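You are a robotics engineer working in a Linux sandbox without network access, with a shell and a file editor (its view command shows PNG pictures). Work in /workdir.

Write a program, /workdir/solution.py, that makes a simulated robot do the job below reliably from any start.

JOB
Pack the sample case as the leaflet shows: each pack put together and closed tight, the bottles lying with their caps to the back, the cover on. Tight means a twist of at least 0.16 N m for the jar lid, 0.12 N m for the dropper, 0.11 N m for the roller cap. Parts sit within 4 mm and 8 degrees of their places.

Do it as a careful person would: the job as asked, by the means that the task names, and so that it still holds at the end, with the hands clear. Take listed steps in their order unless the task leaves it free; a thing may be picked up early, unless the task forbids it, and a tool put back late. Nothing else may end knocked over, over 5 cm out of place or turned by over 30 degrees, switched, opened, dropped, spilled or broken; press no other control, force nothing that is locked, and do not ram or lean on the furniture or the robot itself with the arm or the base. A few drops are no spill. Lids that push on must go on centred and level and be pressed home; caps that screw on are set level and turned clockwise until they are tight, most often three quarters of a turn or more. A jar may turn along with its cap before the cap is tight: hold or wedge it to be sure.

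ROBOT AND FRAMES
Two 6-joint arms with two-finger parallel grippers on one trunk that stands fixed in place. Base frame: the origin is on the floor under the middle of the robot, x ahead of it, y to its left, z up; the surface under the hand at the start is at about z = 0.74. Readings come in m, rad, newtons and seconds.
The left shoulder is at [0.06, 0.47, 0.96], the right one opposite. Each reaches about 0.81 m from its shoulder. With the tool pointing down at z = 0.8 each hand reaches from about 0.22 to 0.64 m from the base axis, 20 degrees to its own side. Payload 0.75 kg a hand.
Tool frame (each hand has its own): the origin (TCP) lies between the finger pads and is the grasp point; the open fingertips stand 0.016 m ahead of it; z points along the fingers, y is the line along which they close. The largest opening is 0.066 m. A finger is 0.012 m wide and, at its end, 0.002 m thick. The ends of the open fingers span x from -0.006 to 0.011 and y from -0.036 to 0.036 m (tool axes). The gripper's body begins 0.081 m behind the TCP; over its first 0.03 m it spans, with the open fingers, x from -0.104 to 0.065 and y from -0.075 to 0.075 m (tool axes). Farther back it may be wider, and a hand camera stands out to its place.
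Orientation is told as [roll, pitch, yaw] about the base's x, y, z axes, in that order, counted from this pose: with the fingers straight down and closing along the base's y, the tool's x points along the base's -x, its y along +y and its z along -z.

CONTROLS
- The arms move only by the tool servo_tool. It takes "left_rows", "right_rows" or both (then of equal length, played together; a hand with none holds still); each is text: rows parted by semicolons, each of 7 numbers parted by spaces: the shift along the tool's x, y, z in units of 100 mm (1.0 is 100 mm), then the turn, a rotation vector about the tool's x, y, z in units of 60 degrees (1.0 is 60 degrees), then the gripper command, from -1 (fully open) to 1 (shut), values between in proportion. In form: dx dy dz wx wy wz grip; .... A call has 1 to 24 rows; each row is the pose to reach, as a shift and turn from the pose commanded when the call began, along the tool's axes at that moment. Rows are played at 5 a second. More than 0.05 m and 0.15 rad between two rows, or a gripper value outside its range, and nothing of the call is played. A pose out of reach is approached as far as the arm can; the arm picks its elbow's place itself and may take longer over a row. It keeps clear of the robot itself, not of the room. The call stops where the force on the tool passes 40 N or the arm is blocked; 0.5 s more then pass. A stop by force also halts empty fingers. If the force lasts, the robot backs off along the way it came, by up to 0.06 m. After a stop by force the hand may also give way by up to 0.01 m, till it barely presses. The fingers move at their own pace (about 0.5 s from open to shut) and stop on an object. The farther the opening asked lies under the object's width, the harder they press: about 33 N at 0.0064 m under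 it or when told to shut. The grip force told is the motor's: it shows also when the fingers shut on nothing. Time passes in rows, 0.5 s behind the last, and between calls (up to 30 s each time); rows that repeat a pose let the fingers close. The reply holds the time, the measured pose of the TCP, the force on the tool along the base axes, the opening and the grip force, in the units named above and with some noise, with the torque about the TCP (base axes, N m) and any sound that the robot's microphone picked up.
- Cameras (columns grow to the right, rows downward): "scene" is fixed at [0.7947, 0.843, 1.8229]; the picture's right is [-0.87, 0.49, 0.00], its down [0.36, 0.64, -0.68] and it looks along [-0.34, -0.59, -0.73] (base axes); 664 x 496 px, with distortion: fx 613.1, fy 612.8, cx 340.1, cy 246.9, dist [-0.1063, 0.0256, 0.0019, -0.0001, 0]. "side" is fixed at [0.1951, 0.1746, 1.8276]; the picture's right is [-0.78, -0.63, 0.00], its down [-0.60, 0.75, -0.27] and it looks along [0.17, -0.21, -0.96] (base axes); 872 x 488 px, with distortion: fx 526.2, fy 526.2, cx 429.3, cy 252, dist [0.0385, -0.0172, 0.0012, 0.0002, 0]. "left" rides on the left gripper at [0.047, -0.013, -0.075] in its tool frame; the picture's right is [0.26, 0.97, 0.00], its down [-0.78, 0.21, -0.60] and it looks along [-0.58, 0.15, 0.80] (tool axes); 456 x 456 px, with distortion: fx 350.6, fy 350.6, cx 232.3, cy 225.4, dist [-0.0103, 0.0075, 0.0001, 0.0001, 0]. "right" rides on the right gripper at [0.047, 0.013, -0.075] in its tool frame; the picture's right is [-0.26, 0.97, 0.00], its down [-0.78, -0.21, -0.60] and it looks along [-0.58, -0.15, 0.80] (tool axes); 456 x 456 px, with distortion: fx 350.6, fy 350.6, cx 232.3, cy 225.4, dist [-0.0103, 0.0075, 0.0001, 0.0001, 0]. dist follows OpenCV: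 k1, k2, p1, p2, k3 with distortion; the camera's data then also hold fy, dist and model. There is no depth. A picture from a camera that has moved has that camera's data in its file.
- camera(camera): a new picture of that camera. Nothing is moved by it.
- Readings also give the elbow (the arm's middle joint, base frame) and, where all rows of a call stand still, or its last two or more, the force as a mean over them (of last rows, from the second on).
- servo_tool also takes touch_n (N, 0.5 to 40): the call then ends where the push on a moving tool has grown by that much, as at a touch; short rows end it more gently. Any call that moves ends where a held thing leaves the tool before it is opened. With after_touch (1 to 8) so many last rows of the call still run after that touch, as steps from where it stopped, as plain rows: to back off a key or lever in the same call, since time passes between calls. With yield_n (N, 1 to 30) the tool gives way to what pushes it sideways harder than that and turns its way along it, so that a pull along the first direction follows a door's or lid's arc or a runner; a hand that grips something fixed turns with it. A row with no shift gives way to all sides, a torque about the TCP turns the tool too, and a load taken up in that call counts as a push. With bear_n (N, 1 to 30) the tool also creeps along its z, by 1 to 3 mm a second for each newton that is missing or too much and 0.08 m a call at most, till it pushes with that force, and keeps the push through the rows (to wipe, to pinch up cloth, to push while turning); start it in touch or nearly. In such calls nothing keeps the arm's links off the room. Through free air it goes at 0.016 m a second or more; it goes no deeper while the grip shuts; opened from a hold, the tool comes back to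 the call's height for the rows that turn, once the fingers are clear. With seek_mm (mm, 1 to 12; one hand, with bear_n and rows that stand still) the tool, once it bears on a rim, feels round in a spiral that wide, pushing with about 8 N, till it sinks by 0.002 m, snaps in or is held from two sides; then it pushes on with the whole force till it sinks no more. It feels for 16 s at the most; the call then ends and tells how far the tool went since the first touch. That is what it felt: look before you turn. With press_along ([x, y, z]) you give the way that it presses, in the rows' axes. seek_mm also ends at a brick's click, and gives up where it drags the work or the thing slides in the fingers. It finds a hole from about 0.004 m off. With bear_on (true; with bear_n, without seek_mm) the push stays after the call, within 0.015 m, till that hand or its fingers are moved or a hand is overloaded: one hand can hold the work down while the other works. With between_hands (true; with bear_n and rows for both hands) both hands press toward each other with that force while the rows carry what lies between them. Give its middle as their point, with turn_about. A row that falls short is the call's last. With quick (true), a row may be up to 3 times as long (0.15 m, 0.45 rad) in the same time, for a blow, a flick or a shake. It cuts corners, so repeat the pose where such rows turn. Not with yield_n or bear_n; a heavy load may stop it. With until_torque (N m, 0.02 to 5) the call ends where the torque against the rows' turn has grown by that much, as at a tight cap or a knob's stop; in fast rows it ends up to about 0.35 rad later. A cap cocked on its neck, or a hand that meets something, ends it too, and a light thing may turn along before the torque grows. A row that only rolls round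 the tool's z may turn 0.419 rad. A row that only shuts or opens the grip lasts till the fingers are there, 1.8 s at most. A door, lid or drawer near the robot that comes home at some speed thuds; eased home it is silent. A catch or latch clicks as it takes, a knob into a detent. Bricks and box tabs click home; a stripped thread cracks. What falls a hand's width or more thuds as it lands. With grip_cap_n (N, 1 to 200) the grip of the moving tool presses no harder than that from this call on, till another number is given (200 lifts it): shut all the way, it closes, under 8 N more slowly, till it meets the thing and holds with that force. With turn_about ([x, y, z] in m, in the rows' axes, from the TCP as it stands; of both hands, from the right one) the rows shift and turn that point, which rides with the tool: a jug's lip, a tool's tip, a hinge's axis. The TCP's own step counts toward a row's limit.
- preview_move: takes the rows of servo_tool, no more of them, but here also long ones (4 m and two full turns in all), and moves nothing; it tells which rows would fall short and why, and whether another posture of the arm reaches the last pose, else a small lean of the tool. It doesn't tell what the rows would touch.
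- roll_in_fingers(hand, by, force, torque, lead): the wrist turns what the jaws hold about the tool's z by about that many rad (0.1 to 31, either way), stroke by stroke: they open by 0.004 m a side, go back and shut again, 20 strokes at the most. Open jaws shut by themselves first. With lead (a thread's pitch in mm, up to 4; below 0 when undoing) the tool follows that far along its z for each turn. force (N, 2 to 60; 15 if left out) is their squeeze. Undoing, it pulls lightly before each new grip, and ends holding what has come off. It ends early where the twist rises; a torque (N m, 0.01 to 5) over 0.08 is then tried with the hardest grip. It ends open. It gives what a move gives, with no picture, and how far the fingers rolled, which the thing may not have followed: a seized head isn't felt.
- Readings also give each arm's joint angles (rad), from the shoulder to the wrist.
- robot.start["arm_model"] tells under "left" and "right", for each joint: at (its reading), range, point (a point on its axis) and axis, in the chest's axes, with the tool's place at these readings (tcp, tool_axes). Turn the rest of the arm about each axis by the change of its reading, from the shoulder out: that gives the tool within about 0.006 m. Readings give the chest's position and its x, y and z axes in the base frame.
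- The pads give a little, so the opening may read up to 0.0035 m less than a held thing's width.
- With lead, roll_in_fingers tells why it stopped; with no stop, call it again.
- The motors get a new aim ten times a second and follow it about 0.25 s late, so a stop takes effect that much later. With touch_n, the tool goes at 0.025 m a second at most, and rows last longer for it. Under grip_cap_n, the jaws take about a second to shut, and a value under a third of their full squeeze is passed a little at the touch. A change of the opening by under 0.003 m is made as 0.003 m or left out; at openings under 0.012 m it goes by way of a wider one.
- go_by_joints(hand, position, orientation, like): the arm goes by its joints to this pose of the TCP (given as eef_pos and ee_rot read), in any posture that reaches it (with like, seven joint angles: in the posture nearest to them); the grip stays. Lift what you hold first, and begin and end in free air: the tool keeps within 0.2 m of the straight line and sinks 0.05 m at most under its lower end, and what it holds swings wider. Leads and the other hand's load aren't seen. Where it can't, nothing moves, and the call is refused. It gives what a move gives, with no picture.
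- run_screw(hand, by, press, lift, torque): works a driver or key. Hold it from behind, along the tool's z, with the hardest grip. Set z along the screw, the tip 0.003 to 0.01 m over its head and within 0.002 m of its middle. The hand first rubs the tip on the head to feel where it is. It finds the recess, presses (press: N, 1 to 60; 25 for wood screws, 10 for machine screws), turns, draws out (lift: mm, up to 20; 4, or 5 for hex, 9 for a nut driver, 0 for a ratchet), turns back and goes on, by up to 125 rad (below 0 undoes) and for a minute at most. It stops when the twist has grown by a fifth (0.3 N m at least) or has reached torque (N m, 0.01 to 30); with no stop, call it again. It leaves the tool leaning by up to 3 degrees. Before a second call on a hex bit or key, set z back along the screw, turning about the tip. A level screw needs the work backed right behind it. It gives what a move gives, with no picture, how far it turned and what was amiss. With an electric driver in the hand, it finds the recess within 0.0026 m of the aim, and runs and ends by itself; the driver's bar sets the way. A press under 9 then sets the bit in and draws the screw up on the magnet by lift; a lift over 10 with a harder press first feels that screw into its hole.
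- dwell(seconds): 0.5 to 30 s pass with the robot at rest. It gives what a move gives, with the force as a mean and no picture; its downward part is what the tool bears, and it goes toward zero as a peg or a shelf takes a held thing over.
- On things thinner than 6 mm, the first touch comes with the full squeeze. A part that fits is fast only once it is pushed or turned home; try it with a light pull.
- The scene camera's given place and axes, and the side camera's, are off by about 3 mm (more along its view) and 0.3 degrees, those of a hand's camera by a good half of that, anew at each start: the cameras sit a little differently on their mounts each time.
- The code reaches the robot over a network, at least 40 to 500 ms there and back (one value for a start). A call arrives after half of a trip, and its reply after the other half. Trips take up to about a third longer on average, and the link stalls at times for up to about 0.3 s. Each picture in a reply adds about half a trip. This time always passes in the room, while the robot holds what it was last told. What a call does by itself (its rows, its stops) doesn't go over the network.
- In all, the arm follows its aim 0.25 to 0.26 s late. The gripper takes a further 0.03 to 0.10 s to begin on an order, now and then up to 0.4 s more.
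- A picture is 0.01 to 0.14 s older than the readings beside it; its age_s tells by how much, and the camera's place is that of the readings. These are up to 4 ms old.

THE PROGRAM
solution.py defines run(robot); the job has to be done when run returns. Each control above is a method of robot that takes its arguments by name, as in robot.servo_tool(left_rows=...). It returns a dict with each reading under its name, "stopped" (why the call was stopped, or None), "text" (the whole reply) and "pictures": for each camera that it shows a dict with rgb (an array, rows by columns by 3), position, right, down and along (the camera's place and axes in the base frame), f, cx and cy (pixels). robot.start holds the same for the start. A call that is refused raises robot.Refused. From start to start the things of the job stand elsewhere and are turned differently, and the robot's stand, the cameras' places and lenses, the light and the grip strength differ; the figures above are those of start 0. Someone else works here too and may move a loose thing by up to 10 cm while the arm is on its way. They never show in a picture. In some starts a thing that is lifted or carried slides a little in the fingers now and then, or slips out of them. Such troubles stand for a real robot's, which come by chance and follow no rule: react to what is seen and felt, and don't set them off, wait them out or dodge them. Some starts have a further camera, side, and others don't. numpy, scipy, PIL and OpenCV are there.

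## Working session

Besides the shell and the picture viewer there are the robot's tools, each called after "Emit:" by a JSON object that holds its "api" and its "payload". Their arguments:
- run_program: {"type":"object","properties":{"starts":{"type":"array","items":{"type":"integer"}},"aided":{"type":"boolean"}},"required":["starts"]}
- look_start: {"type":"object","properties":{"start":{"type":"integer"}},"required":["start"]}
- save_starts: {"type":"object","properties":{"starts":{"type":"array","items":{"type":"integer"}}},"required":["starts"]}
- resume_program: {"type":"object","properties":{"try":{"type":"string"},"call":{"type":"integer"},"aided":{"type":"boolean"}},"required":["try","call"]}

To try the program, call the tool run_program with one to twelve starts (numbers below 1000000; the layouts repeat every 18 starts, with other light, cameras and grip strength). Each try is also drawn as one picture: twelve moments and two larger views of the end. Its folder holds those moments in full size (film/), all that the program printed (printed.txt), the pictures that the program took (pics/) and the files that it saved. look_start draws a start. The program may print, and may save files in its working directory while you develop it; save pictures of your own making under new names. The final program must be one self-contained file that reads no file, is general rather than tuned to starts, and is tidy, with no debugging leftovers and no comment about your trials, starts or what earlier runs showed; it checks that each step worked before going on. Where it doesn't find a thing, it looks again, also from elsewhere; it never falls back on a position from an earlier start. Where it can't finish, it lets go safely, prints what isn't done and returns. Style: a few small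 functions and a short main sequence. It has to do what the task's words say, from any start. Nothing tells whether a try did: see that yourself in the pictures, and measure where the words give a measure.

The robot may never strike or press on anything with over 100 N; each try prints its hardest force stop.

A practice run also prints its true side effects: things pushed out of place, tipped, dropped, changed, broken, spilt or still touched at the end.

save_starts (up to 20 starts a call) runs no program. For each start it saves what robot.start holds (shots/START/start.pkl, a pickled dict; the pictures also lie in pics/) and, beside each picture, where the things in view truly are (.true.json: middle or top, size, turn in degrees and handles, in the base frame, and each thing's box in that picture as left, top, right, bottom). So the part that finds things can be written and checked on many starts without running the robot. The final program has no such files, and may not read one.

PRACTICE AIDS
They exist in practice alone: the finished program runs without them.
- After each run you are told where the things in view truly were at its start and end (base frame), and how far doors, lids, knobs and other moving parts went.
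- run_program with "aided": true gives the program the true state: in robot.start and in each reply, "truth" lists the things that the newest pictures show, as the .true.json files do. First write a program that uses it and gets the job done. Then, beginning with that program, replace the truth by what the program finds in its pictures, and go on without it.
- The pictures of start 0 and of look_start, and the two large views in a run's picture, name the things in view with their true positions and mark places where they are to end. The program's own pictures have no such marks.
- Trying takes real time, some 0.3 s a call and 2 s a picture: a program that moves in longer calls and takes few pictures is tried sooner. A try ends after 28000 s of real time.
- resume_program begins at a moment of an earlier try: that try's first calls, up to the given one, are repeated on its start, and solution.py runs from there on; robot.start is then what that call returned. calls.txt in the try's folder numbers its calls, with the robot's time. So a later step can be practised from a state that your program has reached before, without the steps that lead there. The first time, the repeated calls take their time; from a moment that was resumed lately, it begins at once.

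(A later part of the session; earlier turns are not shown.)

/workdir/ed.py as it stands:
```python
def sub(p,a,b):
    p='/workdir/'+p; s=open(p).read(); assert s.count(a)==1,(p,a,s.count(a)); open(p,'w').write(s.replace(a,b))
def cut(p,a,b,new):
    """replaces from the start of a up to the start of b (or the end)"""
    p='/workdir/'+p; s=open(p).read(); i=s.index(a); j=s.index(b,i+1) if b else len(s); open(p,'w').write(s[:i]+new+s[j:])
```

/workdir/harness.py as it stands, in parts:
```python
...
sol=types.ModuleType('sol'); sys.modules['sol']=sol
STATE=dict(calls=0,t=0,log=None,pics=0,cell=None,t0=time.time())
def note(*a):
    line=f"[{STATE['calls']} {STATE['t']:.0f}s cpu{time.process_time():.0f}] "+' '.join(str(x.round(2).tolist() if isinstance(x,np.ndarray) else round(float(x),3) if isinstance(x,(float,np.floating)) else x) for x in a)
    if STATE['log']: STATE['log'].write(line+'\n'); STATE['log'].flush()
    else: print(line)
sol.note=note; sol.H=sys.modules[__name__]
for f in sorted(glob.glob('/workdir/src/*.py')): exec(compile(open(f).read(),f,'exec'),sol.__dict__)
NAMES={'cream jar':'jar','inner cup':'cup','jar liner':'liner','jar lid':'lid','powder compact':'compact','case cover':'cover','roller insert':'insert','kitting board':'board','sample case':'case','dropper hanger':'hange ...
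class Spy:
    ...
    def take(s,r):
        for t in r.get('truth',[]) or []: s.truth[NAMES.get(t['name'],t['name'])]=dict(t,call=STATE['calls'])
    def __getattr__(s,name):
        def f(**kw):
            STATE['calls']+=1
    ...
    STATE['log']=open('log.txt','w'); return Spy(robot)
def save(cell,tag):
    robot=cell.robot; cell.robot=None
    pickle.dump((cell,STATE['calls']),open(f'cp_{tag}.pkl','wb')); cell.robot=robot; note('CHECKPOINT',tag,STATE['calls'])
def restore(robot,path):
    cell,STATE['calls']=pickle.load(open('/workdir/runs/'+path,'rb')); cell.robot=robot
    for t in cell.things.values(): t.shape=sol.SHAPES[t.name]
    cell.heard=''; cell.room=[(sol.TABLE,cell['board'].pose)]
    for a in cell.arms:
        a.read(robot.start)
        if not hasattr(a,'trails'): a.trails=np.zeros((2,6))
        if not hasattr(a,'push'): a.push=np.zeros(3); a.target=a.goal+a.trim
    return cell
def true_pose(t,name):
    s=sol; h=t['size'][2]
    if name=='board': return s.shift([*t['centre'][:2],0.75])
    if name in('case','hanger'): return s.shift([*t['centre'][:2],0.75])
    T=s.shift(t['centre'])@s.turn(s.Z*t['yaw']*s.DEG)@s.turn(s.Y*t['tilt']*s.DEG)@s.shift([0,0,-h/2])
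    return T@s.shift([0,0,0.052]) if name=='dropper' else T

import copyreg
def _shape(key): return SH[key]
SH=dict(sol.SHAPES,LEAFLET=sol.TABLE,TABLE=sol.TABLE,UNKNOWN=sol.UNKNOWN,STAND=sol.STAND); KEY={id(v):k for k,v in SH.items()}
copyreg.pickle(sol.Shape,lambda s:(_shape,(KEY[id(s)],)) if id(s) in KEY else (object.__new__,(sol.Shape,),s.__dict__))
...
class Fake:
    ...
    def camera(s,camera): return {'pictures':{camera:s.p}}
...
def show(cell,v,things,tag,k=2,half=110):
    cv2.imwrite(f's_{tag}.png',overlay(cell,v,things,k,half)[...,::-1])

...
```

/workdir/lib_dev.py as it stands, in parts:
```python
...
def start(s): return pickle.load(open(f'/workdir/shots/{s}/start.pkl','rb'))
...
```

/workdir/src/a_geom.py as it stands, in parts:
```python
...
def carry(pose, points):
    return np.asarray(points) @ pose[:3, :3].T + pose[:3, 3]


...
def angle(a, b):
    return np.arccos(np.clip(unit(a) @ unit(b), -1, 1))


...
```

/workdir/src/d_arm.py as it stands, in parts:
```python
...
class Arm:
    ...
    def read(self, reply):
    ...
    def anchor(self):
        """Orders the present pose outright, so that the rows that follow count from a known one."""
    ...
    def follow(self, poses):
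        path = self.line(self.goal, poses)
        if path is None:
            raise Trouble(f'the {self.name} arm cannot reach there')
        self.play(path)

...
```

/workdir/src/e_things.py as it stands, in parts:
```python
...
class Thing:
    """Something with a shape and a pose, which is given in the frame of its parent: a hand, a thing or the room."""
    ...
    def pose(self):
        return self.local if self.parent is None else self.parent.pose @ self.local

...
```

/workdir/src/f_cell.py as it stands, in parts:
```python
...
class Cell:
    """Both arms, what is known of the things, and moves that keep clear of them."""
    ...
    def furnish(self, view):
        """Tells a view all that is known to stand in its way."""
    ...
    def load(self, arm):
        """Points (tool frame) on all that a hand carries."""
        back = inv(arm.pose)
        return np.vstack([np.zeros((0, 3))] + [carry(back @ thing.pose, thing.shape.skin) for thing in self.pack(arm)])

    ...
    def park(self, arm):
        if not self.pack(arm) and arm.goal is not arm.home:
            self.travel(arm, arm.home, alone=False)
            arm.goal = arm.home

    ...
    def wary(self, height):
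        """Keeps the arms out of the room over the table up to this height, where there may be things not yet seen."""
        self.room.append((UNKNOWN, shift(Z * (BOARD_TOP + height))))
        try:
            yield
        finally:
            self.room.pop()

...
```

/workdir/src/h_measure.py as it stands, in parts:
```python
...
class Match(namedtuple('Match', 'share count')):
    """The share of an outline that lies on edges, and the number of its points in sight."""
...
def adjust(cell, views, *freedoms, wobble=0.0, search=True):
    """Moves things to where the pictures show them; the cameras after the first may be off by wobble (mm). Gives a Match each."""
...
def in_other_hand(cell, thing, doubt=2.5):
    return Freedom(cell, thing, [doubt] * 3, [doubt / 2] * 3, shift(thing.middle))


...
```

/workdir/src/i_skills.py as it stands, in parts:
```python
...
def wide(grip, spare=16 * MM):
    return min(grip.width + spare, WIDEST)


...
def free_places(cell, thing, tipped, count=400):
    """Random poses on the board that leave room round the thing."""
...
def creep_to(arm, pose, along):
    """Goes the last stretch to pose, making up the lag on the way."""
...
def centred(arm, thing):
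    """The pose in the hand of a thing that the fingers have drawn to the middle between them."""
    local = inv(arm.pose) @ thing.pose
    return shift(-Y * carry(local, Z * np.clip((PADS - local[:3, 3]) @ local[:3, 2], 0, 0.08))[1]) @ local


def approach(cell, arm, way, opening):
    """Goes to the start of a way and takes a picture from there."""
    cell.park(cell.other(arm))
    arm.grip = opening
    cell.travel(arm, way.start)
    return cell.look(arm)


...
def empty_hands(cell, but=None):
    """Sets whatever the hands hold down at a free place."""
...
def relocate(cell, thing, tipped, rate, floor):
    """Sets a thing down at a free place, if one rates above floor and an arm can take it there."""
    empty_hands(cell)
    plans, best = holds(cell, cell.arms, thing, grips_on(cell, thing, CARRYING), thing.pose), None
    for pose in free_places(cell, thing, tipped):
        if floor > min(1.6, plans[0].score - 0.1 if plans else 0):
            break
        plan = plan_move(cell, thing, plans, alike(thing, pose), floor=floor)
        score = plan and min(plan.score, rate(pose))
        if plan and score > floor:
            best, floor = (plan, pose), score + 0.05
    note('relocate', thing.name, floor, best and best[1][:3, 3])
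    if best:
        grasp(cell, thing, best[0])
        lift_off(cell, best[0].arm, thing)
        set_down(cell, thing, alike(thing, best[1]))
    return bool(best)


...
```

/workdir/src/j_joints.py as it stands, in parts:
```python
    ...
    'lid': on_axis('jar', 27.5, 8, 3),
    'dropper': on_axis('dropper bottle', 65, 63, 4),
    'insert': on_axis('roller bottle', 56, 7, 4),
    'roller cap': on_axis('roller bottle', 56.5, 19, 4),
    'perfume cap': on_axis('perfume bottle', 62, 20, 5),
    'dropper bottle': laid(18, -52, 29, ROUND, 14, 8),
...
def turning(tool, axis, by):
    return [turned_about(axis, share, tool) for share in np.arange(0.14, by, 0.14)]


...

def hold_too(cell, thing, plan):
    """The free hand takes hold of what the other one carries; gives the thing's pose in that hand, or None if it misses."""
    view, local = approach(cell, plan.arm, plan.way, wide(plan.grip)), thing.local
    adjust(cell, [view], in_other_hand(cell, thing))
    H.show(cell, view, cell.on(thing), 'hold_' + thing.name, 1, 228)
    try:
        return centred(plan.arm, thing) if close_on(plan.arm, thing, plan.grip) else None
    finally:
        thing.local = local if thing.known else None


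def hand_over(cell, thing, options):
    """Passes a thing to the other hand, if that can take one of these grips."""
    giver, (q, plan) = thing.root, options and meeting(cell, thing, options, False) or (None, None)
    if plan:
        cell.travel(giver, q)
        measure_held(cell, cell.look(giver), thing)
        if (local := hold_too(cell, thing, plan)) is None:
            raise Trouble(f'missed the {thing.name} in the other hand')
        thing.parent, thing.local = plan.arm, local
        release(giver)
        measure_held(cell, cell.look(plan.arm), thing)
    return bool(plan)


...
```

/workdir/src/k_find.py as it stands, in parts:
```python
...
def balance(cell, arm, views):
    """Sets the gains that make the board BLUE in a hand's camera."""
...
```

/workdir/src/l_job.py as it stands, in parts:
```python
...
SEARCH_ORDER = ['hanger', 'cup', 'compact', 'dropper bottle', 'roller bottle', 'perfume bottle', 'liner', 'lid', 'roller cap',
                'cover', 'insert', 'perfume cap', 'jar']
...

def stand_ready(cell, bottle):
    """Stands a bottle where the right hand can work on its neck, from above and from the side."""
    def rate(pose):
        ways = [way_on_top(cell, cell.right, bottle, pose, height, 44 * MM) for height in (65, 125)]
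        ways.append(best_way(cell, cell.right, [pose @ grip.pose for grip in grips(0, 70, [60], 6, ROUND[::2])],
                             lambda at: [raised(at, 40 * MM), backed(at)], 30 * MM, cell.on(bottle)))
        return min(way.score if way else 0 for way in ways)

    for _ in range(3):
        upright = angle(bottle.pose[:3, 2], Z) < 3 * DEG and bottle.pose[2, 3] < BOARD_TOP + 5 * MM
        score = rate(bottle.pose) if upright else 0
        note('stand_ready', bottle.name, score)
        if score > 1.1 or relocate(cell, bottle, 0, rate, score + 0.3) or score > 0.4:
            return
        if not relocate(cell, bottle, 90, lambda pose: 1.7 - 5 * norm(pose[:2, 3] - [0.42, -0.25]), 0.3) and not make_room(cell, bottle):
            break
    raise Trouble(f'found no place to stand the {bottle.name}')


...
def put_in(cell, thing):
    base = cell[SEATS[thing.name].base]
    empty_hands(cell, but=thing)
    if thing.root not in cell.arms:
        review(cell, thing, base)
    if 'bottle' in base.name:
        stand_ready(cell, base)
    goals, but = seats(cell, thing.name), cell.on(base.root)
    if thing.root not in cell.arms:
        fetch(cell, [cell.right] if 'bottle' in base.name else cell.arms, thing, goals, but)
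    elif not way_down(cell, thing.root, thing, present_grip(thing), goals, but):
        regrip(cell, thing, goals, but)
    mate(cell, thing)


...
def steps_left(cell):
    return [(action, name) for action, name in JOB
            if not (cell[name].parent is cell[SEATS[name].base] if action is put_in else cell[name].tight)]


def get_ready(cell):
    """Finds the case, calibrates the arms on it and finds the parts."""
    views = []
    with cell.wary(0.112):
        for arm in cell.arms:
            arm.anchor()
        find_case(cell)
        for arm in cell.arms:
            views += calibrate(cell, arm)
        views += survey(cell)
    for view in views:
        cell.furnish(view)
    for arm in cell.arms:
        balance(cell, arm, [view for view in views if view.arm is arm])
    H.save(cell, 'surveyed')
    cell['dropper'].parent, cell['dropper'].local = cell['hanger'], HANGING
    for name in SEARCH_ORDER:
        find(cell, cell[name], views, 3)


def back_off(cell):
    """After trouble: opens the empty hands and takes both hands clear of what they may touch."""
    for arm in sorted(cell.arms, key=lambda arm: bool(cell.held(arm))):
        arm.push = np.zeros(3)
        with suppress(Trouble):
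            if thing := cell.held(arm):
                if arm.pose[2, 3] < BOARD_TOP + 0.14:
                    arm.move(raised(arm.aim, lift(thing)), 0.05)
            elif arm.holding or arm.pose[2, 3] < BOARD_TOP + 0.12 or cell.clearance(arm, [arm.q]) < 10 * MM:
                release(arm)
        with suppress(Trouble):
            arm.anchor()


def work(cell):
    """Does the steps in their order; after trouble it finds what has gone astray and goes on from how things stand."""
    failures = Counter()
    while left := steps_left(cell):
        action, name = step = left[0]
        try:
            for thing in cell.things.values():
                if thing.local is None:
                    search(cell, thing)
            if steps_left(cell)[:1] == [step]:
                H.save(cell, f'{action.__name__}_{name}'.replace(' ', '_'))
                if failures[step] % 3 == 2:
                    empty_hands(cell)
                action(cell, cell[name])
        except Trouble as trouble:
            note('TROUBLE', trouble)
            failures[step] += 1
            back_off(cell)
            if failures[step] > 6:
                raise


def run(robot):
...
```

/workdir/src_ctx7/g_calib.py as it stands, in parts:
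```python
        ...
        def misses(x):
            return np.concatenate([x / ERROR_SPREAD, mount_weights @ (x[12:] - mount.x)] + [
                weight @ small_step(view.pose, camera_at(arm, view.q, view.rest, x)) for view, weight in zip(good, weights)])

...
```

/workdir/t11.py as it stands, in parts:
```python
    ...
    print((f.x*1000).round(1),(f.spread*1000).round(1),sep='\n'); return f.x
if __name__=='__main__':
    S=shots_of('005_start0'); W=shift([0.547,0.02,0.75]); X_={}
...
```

```bash
cd /workdir && cat > /tmp/e3.py <<'E'
import sys; sys.path.insert(0,'/workdir')
from ed import *
p='src/j_joints.py'
cut(p,'def hold_too(','def hand_over(','''def hold_too(cell, thing, plan):
    """The free hand takes hold of what the other one carries; gives the thing's pose in that hand, or None if it misses."""
    view, local, seen = approach(cell, plan.arm, plan.way, wide(plan.grip)), thing.local, Thing(thing.name, thing.shape)
    adjust(cell, [view], in_other_hand(cell, thing))
    H.show(cell, view, cell.on(thing), 'hold_' + thing.name, 1, 228)
    seen.local, thing.local = thing.pose, local
    return centred(plan.arm, seen) if close_on(plan.arm, seen, plan.grip) else None


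''')
p='src/l_job.py'
sub(p,'def stand_ready(cell, bottle):','def stand_ready(cell, bottle, enough=0.1):')
sub(p,"if score > 1.1 or relocate(cell, bottle, 0, rate, score + 0.3) or score > 0.4:","if score > enough or relocate(cell, bottle, 0, rate, score + 0.3) or score > 0.4:")
sub(p,"        stand_ready(cell, base)\n","        stand_ready(cell, base, 1.1)\n")
cut(p,'def get_ready(','def back_off(','')
sub(p,'def work(cell):','''def persist(cell, action, *arguments):
    for _ in range(2):
        try:
            return action(cell, *arguments)
        except Trouble as trouble:
            note('TROUBLE', trouble)
            back_off(cell)
    return action(cell, *arguments)


def get_ready(cell):
    """Finds the case, calibrates the arms on it and finds the parts."""
    with cell.wary(0.112):
        for arm in cell.arms:
            arm.anchor()
        persist(cell, find_case)
        views = persist(cell, calibrate, cell.left) + persist(cell, calibrate, cell.right) + persist(cell, survey)
    for arm in cell.arms:
        balance(cell, arm, [view for view in views if view.arm is arm])
    H.save(cell, 'surveyed')
    cell['dropper'].parent, cell['dropper'].local = cell['hanger'], HANGING
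    for name in SEARCH_ORDER:
        persist(cell, find, cell[name], views, 3)


def work(cell):''')
sub('src/k_find.py',"""    for view in views:
        points = carry(inv(view.pose), spots)
        colours""","""    for view in views:
        cell.furnish(view)
        points = carry(inv(view.pose), spots)
        colours""")
p='harness.py'
cut(p,'def save(','def true_pose','''def save(cell,tag):
    robot=cell.robot
    if not isinstance(robot,Spy): return
    cell.robot=None
    pickle.dump((cell,STATE['calls']),open(f"cp_{STATE['calls']:04d}_{tag}.pkl",'wb')); cell.robot=robot; note('==',tag)
def restore(robot,path):
    cell,STATE['calls']=pickle.load(open(glob.glob('/workdir/runs/'+path)[0],'rb')); cell.robot=robot; cell.heard=''
    for a in cell.arms: a.read(robot.start)
    return cell
def check(cell,*things):
    robot=cell.robot
    if not isinstance(robot,Spy) or not robot.truth: return
    out=[]
    for th in things:
        t=robot.truth.get(th.name)
        if t and th.known:
            d=(th.middle-t['centre'])*1000; tilt=sol.angle(th.pose[:3,2],sol.Z)/sol.DEG
            out.append(f"{th.name} d={d.round(1).tolist()} tilt {tilt:.0f}/{t['tilt']:.0f}"+(f" yaw {np.degrees(np.arctan2(*th.pose[1::-1,2])):.0f}/{t['yaw']:.0f}" if tilt>10 else '')+('' if t['call']>=STATE['calls']-8 else ' OLD'))
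    note('    true?',*out)
''')
sub(p,"""        for t in r.get('truth',[]) or []: s.truth[NAMES.get(t['name'],t['name'])]=dict(t,call=STATE['calls'])""","""        for t in r.get('truth',[]) or []:
            n=NAMES.get(t['name'],t['name']); old=s.truth.get(n)
            if 'pictures' in r and r['pictures'] or not old: s.truth[n]=dict(t,call=STATE['calls'])""")
sub(p,"""    cv2.imwrite(f's_{tag}.png',""","""    cv2.imwrite(f"s_{STATE['calls']:04d}_{tag}.jpg",""")
sub(p,"SH=dict(sol.SHAPES,LEAFLET=sol.TABLE,TABLE","SH=dict(sol.SHAPES,LEAFLET=sol.TABLE,TABLE")
sub(p,"def _shape(key): return SH[key]","def _shape(key): return SH[key]")
E
python3 /tmp/e3.py
cat > exp.py <<'E'
def go(robot):
    run(robot)
    note('END left:',[(a.__name__,n) for a,n in steps_left(H.STATE['cell'])])
E
cat > expbase.py <<'E'
_init=Cell.__init__
def _new(s,robot): _init(s,robot); H.STATE['cell']=s
Cell.__init__=_new
def resume(robot,path):
    cell=H.restore(robot,path); H.STATE['cell']=cell
    try: work(cell)
    except Trouble as t: note('GAVE UP',t); empty_hands(cell)
    for a in cell.arms: cell.park(a)
    note('END left:',[(a.__name__,n) for a,n in steps_left(cell)])
def truth(robot,*names):
    robot.camera(camera='scene')
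    for n in names:
        t=robot.truth[n]; note('  TRUE',n,(np.array(t['centre'])*1000).round(),t['yaw'],t['tilt'],'' if t['call']==H.STATE['calls'] else 'OLD')
def snap(robot,cam,tag):
    cv2.imwrite(f's_{tag}.jpg',(255*(robot.camera(camera=cam)['pictures'][cam]['rgb'][...,::-1]/255)**.75).astype(np.uint8))
E
cat > dry.py <<'E'
"""dev: runs the planning of the whole job with a perfect make-believe robot"""
from off import *
S=H.sol
class Rob:
    Refused=KeyError
    def __init__(s,n): s.start=start(n)
def call(cell,control,**k): H.STATE['calls']+=1; cell.heard+='snap'; return {'stopped':None}
def play(arm,path,**o):
    arm.goal=arm.q=path[-1]; H.STATE['calls']+=1+len(path)//24; H.STATE['t']+=len(path)/5+1; arm.cell.heard+='snap'
    if arm.grip>arm.opening-.002 or not arm.holding: arm.opening=arm.grip; arm.holding=False
S.Arm.play=play; S.Cell.call=call
def look(cell,arm=None): H.STATE['calls']+=2; H.STATE['pics']+=1
S.Cell.look=look; S.adjust=lambda cell,views,*f,**k:[Match(.7,100)]*len(f); H.show=lambda *a,**k:None
S.review=lambda *a:None
def close_on(arm,thing,grip):
    S.creep_to(arm,thing.pose@grip.pose,arm.aim[:3,2]); arm.grip=0; arm.opening=grip.width; arm.holding=True; return True
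S.close_on=close_on
def twist_tight(arm,giver,axis,twist): arm.follow(S.turning(arm.aim,axis,3)); return True
S.twist_tight=twist_tight
def layout(n,flip=0):
    cell=Cell(Rob(n)); T={H.NAMES.get(k,k):v for k,v in truth(n).items()}
    for name in cell.things:
        if name=='leaflet': continue
        if name not in T: print('  not in truth',name); continue
        t=dict(T[name])
        if name=='perfume bottle' and t['tilt']<45: t['yaw']+=90
        if name in('perfume bottle','dropper bottle','perfume cap') and t['tilt']>45: t['yaw']-=90
        if n==12 and name=='perfume bottle': t['yaw']=0
        elif flip and t['tilt']>45: t['yaw']+=180
        cell[name].put(H.true_pose(t,name))
    cell['dropper'].put(cell['hanger'].pose@HANGING,cell['hanger'])
    f=[f for f in glob.glob('/workdir/runs/03[89]_start*/leaflet.npy') if int(f.split('start')[1].split('/')[0])%18==n]
    cell['leaflet'].put(np.load(f[0]))
    for a in cell.arms: a.q=a.goal=a.home
    return cell
if __name__=='__main__':
    import sys,io
    verbose='-v' in sys.argv
    for n in [int(a) for a in sys.argv[1:] if a.isdigit()]:
        for flip in (0,1) if '-f' in sys.argv else (0,):
            log=io.StringIO(); H.STATE.update(log=None if verbose else log,calls=0,t=0,pics=0); cell=layout(n,flip); t0=time.time(); res='OK'
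            try: S.work(cell)
            except Trouble as e: res=f'FAIL {steps_left(cell)[0][1]}: {e}'
            L=log.getvalue().splitlines()
            print(n,flip,res,'calls',H.STATE['calls'],'cpu',round(time.time()-t0),'reloc',[' '.join(l.split('relocate ')[1].split('[')[0].split()) for l in L if 'relocate' in l],'low',[' '.join(l.split('grasp ')[1].split('[')[0].split()) for l in L if 'grasp' in l and float(l.rsplit('[',1)[0].split()[-1])<1.0],'meet',sum('meeting' in l for l in L),list(dict.fromkeys(l.split('TROUBLE')[1] for l in L if 'TROUBLE' in l)),flush=True)
E
(timeout 560 python3 dry.py 0 2 4 6 8 10 12 14 16 > /tmp/d0.txt 2>&1 &) ; timeout 560 python3 dry.py 1 3 5 7 9 11 13 15 17 > /tmp/d1.txt 2>&1; sleep 5; cat /tmp/d0.txt /tmp/d1.txt
```

```text
0 0 OK calls 598 cpu 24 reloc ['perfume bottle 0.3 None', 'perfume bottle 1.465', 'compact 1.671'] low [] meet 5 []
2 0 OK calls 705 cpu 31 reloc ['dropper bottle 1.577', 'insert 1.171', 'roller cap 0.3 None', 'roller cap 0.3 None', 'roller bottle 1.655', 'roller cap 1.388', 'perfume bottle 0.3 None', 'perfume bottle 1.55', 'compact 1.732'] low [] meet 5 [' found no free way']
4 0 OK calls 640 cpu 24 reloc ['insert 1.766', 'roller cap 1.834', 'perfume bottle 0.3 None', 'perfume bottle 1.685', 'compact 1.728'] low [] meet 5 []
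6 0 OK calls 583 cpu 20 reloc ['roller bottle 1.395 None', 'roller bottle 1.395 None', 'perfume bottle 0.3 None', 'perfume bottle 1.542'] low ['insert right 0.873'] meet 5 []
8 0 OK calls 611 cpu 25 reloc ['roller cap 1.777', 'perfume bottle 0.3 None', 'perfume bottle 1.282'] low [] meet 5 []
10 0 OK calls 615 cpu 24 reloc ['dropper bottle 1.535', 'perfume bottle 0.3 None', 'perfume bottle 1.629'] low [] meet 5 []
12 0 FAIL perfume cap: found no place to stand the perfume bottle calls 463 cpu 18 reloc ['roller cap 1.808', 'perfume bottle 0.3 None', 'perfume bottle 0.3 None', 'perfume bottle 0.3 None', 'perfume bottle 0.3 None', 'perfume bottle 0.3 None', 'perfume bottle 0.3 None', 'perfume bottle 0.3 None', 'perfume bottle 0.3 None', 'perfume bottle 0.3 None', 'perfume bottle 0.3 None', 'perfume bottle 0.3 None', 'perfume bottle 0.3 None', 'perfume bottle 0.3 None', 'perfume bottle 0.3 None'] low [] meet 5 [' found no place to stand the perfume bottle']
14 0 OK calls 582 cpu 18 reloc ['perfume bottle 0.3 None', 'perfume bottle 1.407'] low [] meet 5 []
16 0 OK calls 600 cpu 26 reloc ['perfume bottle 0.3 None', 'perfume bottle 1.524'] low [] meet 5 []
1 0 OK calls 627 cpu 25 reloc ['insert 1.22', 'perfume bottle 1.136', 'perfume bottle 0.3 None', 'perfume bottle 1.656'] low [] meet 5 []
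3 0 OK calls 598 cpu 22 reloc ['perfume bottle 0.3 None', 'perfume bottle 1.537', 'compact 1.77'] low ['insert right 0.77'] meet 5 []
5 0 OK calls 657 cpu 23 reloc ['roller bottle 1.013', 'roller cap 1.846', 'perfume bottle 0.3 None', 'perfume bottle 1.537', 'compact 1.654'] low ['roller bottle right 0.963'] meet 5 []
7 0 OK calls 602 cpu 24 reloc ['dropper bottle 1.514', 'perfume bottle 0.3 None', 'perfume bottle 1.521'] low ['insert right 0.888'] meet 5 []
9 0 OK calls 609 cpu 26 reloc ['roller cap 1.832', 'perfume bottle 0.3 None', 'perfume bottle 1.514'] low [] meet 5 []
11 0 OK calls 631 cpu 24 reloc ['insert 1.811', 'perfume bottle 0.3 None', 'perfume bottle 1.528', 'compact 1.651'] low [] meet 5 []
13 0 OK calls 578 cpu 23 reloc ['perfume bottle 0.3 None', 'perfume bottle 1.541'] low [] meet 5 []
15 0 OK calls 590 cpu 24 reloc ['perfume bottle 0.3 None', 'perfume bottle 1.331'] low [] meet 5 []
17 0 OK calls 626 cpu 36 reloc ['liner 1.137', 'roller cap 1.826', 'perfume bottle 0.3 None', 'perfume bottle 1.685'] low [] meet 5 []
```

```bash
cd /workdir && cat > t32.py <<'E'
from dry import *
cell=layout(12); t=cell['perfume bottle']; print(t.pose.round(3),cell['board'].pose[:3,3],cell['leaflet'].pose[:3,3], truth(12)['perfume bottle'])
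for n in ('dropper','dropper bottle','roller bottle','insert','roller cap'): cell[n].parent=cell[n].local=None
for g in CARRYING['perfume bottle']:
    T=t.pose@g.pose
    if T[2,2]<-.3: print(round(angle(g.pose[:3,2],-Z)/DEG),g.pose[:3,3].round(3),T[:3,0].round(2),why(cell,cell.right,T,wide(g),[t]))
E
python3 t32.py
```

```text
[[ 0.     0.     1.     0.684]
 [ 0.     1.     0.    -0.277]
 [-1.     0.     0.     0.752]
 [ 0.     0.     0.     1.   ]] [0.502 0.02  0.75 ] [0.70316266 0.02382176 0.7499954 ] {'name': 'perfume bottle', 'centre': [0.725, -0.277, 0.752], 'size': [0.04, 0.024, 0.082], 'yaw': 91.0, 'tilt': 90, 'foot_top_z': [0.74, 0.764]}
90 [-0.011 -0.     0.045] [-1.  0.  0.] ('no posture', None)
90 [-0.011 -0.     0.039] [ 1.  0. -0.] ('no posture', None)
75 [-0.01  -0.     0.048] [-0.97  0.    0.26] ('no posture', None)
75 [-0.012 -0.     0.042] [ 0.97  0.   -0.26] ('no posture', None)
105 [-0.012  0.     0.042] [-0.97 -0.   -0.26] ('no posture', None)
105 [-0.01   0.     0.036] [ 0.97 -0.    0.26] ('no posture', None)
60 [-0.008 -0.     0.05 ] [-0.87  0.    0.5 ] ('no posture', None)
60 [-0.011 -0.     0.045] [ 0.87  0.   -0.5 ] ('no posture', None)
120 [-0.011  0.     0.039] [-0.87 -0.   -0.5 ] ('no posture', array([ 0.33030749,  1.23108473, -1.00503101, -0.21630541,  0.85655622,  0.43159993]))
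120 [-0.008  0.     0.034] [ 0.87 -0.    0.5 ] ('no posture', array([ 0.33316317,  1.19797495, -0.9272243 , -0.22694461,  0.8135598 , -2.69309792]))
50 [-0.007 -0.     0.052] [-0.77  0.    0.64] ('no posture', None)
50 [-0.011 -0.     0.047] [ 0.77  0.   -0.64] ('no posture', None)
130 [-0.011  0.     0.037] [-0.77 -0.   -0.64] (array([ 0.35,  1.1 , -0.66, -0.46,  0.51,  0.68]), np.float64(0.28), [('TABLE', np.float64(4.9), 9)])
130 [-0.007  0.     0.032] [ 0.77 -0.    0.64] (array([ 0.35,  1.09, -0.63, -0.49,  0.49, -2.43]), np.float64(0.31), [('TABLE', np.float64(5.3), 34)])
140 [-0.01   0.     0.035] [-0.64 -0.   -0.77] (array([ 0.36,  1.06, -0.48, -1.08,  0.31,  1.3 ]), np.float64(0.35), [('board', np.float64(8.7), 75), ('hanger', np.float64(5.9), 73), ('TABLE', np.float64(4.8), 9)])
140 [-0.005  0.     0.031] [ 0.64 -0.    0.77] (array([ 0.37,  1.06, -0.46, -1.14,  0.31, -1.77]), np.float64(0.33), [('board', np.float64(-12.0), 76), ('hanger', np.float64(2.1), 62), ('TABLE', np.float64(-2.0), 76)])
40 [-0.005 -0.     0.053] [-0.64  0.    0.77] ('no posture', None)
40 [-0.01  -0.     0.049] [ 0.64  0.   -0.77] ('no posture', None)
20 [-0.001 -0.     0.065] [-0.34  0.    0.94] ('no posture', None)
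20 [-0.006 -0.     0.063] [ 0.34  0.   -0.94] ('no posture', None)
30 [-0.003 -0.     0.065] [-0.5   0.    0.87] ('no posture', None)
30 [-0.008 -0.     0.062] [ 0.5   0.   -0.87] ('no posture', None)
130 [-0.011  0.     0.013] [-0.77 -0.   -0.64] (array([ 0.36,  1.01, -0.48, -0.57,  0.43,  0.81]), np.float64(0.5), [('hanger', np.float64(-5.9), 73), ('TABLE', np.float64(4.9), 9)])
130 [-0.007  0.     0.008] [ 0.77 -0.    0.64] (array([ 0.37,  1.  , -0.45, -0.61,  0.42, -2.29]), np.float64(0.52), [('board', np.float64(11.5), 24), ('hanger', np.float64(-10.5), 62), ('TABLE', np.float64(5.3), 34)])
140 [-0.01   0.     0.011] [-0.64 -0.   -0.77] (array([ 0.38,  0.99, -0.32, -1.34,  0.3 ,  1.58]), np.float64(0.3), [('board', np.float64(8.7), 75), ('hanger', np.float64(-14.0), 73), ('TABLE', np.float64(4.8), 9)])
140 [-0.005  0.     0.007] [ 0.64 -0.    0.77] (array([ 0.38,  0.99, -0.3 , -1.4 ,  0.3 , -1.49]), np.float64(0.29), [('board', np.float64(-12.0), 76), ('hanger', np.float64(-14.0), 62), ('TABLE', np.float64(-2.0), 76)])
150 [-0.008  0.     0.01 ] [-0.5  -0.   -0.87] (array([ 0.4 ,  1.01, -0.23, -2.12,  0.4 ,  2.36]), np.float64(0.44), [('board', np.float64(-9.6), 75), ('hanger', np.float64(-14.0), 67), ('TABLE', np.float64(0.4), 75)])
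150 [-0.003  0.     0.007] [ 0.5  -0.    0.87] (array([ 0.4 ,  1.01, -0.22, -2.14,  0.41, -0.75]), np.float64(0.42), [('board', np.float64(-28.6), 77), ('hanger', np.float64(-14.0), 68), ('TABLE', np.float64(-29.4), 76)])
```

View /workdir/shots/12/pics/000_scene.png

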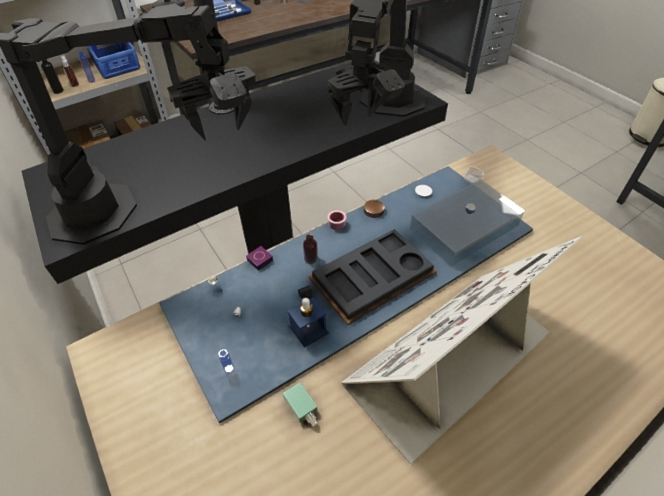

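```bash
cd /workdir && python3 - <<'E'
from ed import *
p='src/i_skills.py'
sub(p,"""    for pose in free_places(cell, thing, tipped):
        if floor >""","""    if floor <= 0.3:
        plans = [plan._replace(score=plan.score + max(0, 1.2 - plans[0].score)) for plan in plans]
    for pose in free_places(cell, thing, tipped):
        if floor >""")
sub(p,'''if one rates above floor and an arm can take it there."""''','''if one rates above floor and an arm can take it there; with a low floor, by any grip."""''')
E
(timeout 560 python3 dry.py 12 -f  > /tmp/d0.txt 2>&1 &) ; timeout 560 python3 dry.py 1 5 -f > /tmp/d1.txt 2>&1; sleep 1; cat /tmp/d0.txt /tmp/d1.txt | cut -c1-500
```

```text
12 0 OK calls 675 cpu 28 reloc ['roller cap 1.808', 'perfume bottle 0.3 None', 'perfume bottle 1.25', 'perfume bottle 1.433', 'perfume bottle 0.3 None', 'perfume bottle 1.677', 'compact 1.74'] low [] meet 5 []
12 1 OK calls 662 cpu 25 reloc ['perfume bottle 0.3 None', 'perfume bottle 1.159', 'perfume bottle 1.309', 'perfume bottle 0.3 None', 'perfume bottle 1.645', 'compact 1.699'] low [] meet 5 []
1 0 OK calls 627 cpu 23 reloc ['insert 1.25', 'perfume bottle 1.136', 'perfume bottle 0.3 None', 'perfume bottle 1.656'] low [] meet 5 []
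1 1 OK calls 606 cpu 24 reloc ['perfume bottle 1.312', 'perfume bottle 0.3 None', 'perfume bottle 1.551'] low [] meet 5 []
5 0 OK calls 657 cpu 22 reloc ['roller bottle 1.25', 'roller cap 1.846', 'perfume bottle 0.3 None', 'perfume bottle 1.537', 'compact 1.654'] low [] meet 5 []
5 1 OK calls 634 cpu 23 reloc ['roller bottle 1.25', 'perfume bottle 0.3 None', 'perfume bottle 1.537', 'compact 1.654'] low [] meet 5 []
```

```bash
cd /workdir && cat > exp.py <<'E'
def go(robot):
    cell=Cell(robot); get_ready(cell); H.save(cell,'ready')
    note('LOST',[t.name for t in cell.things.values() if not t.known])
E
```

```text
(no output)
```

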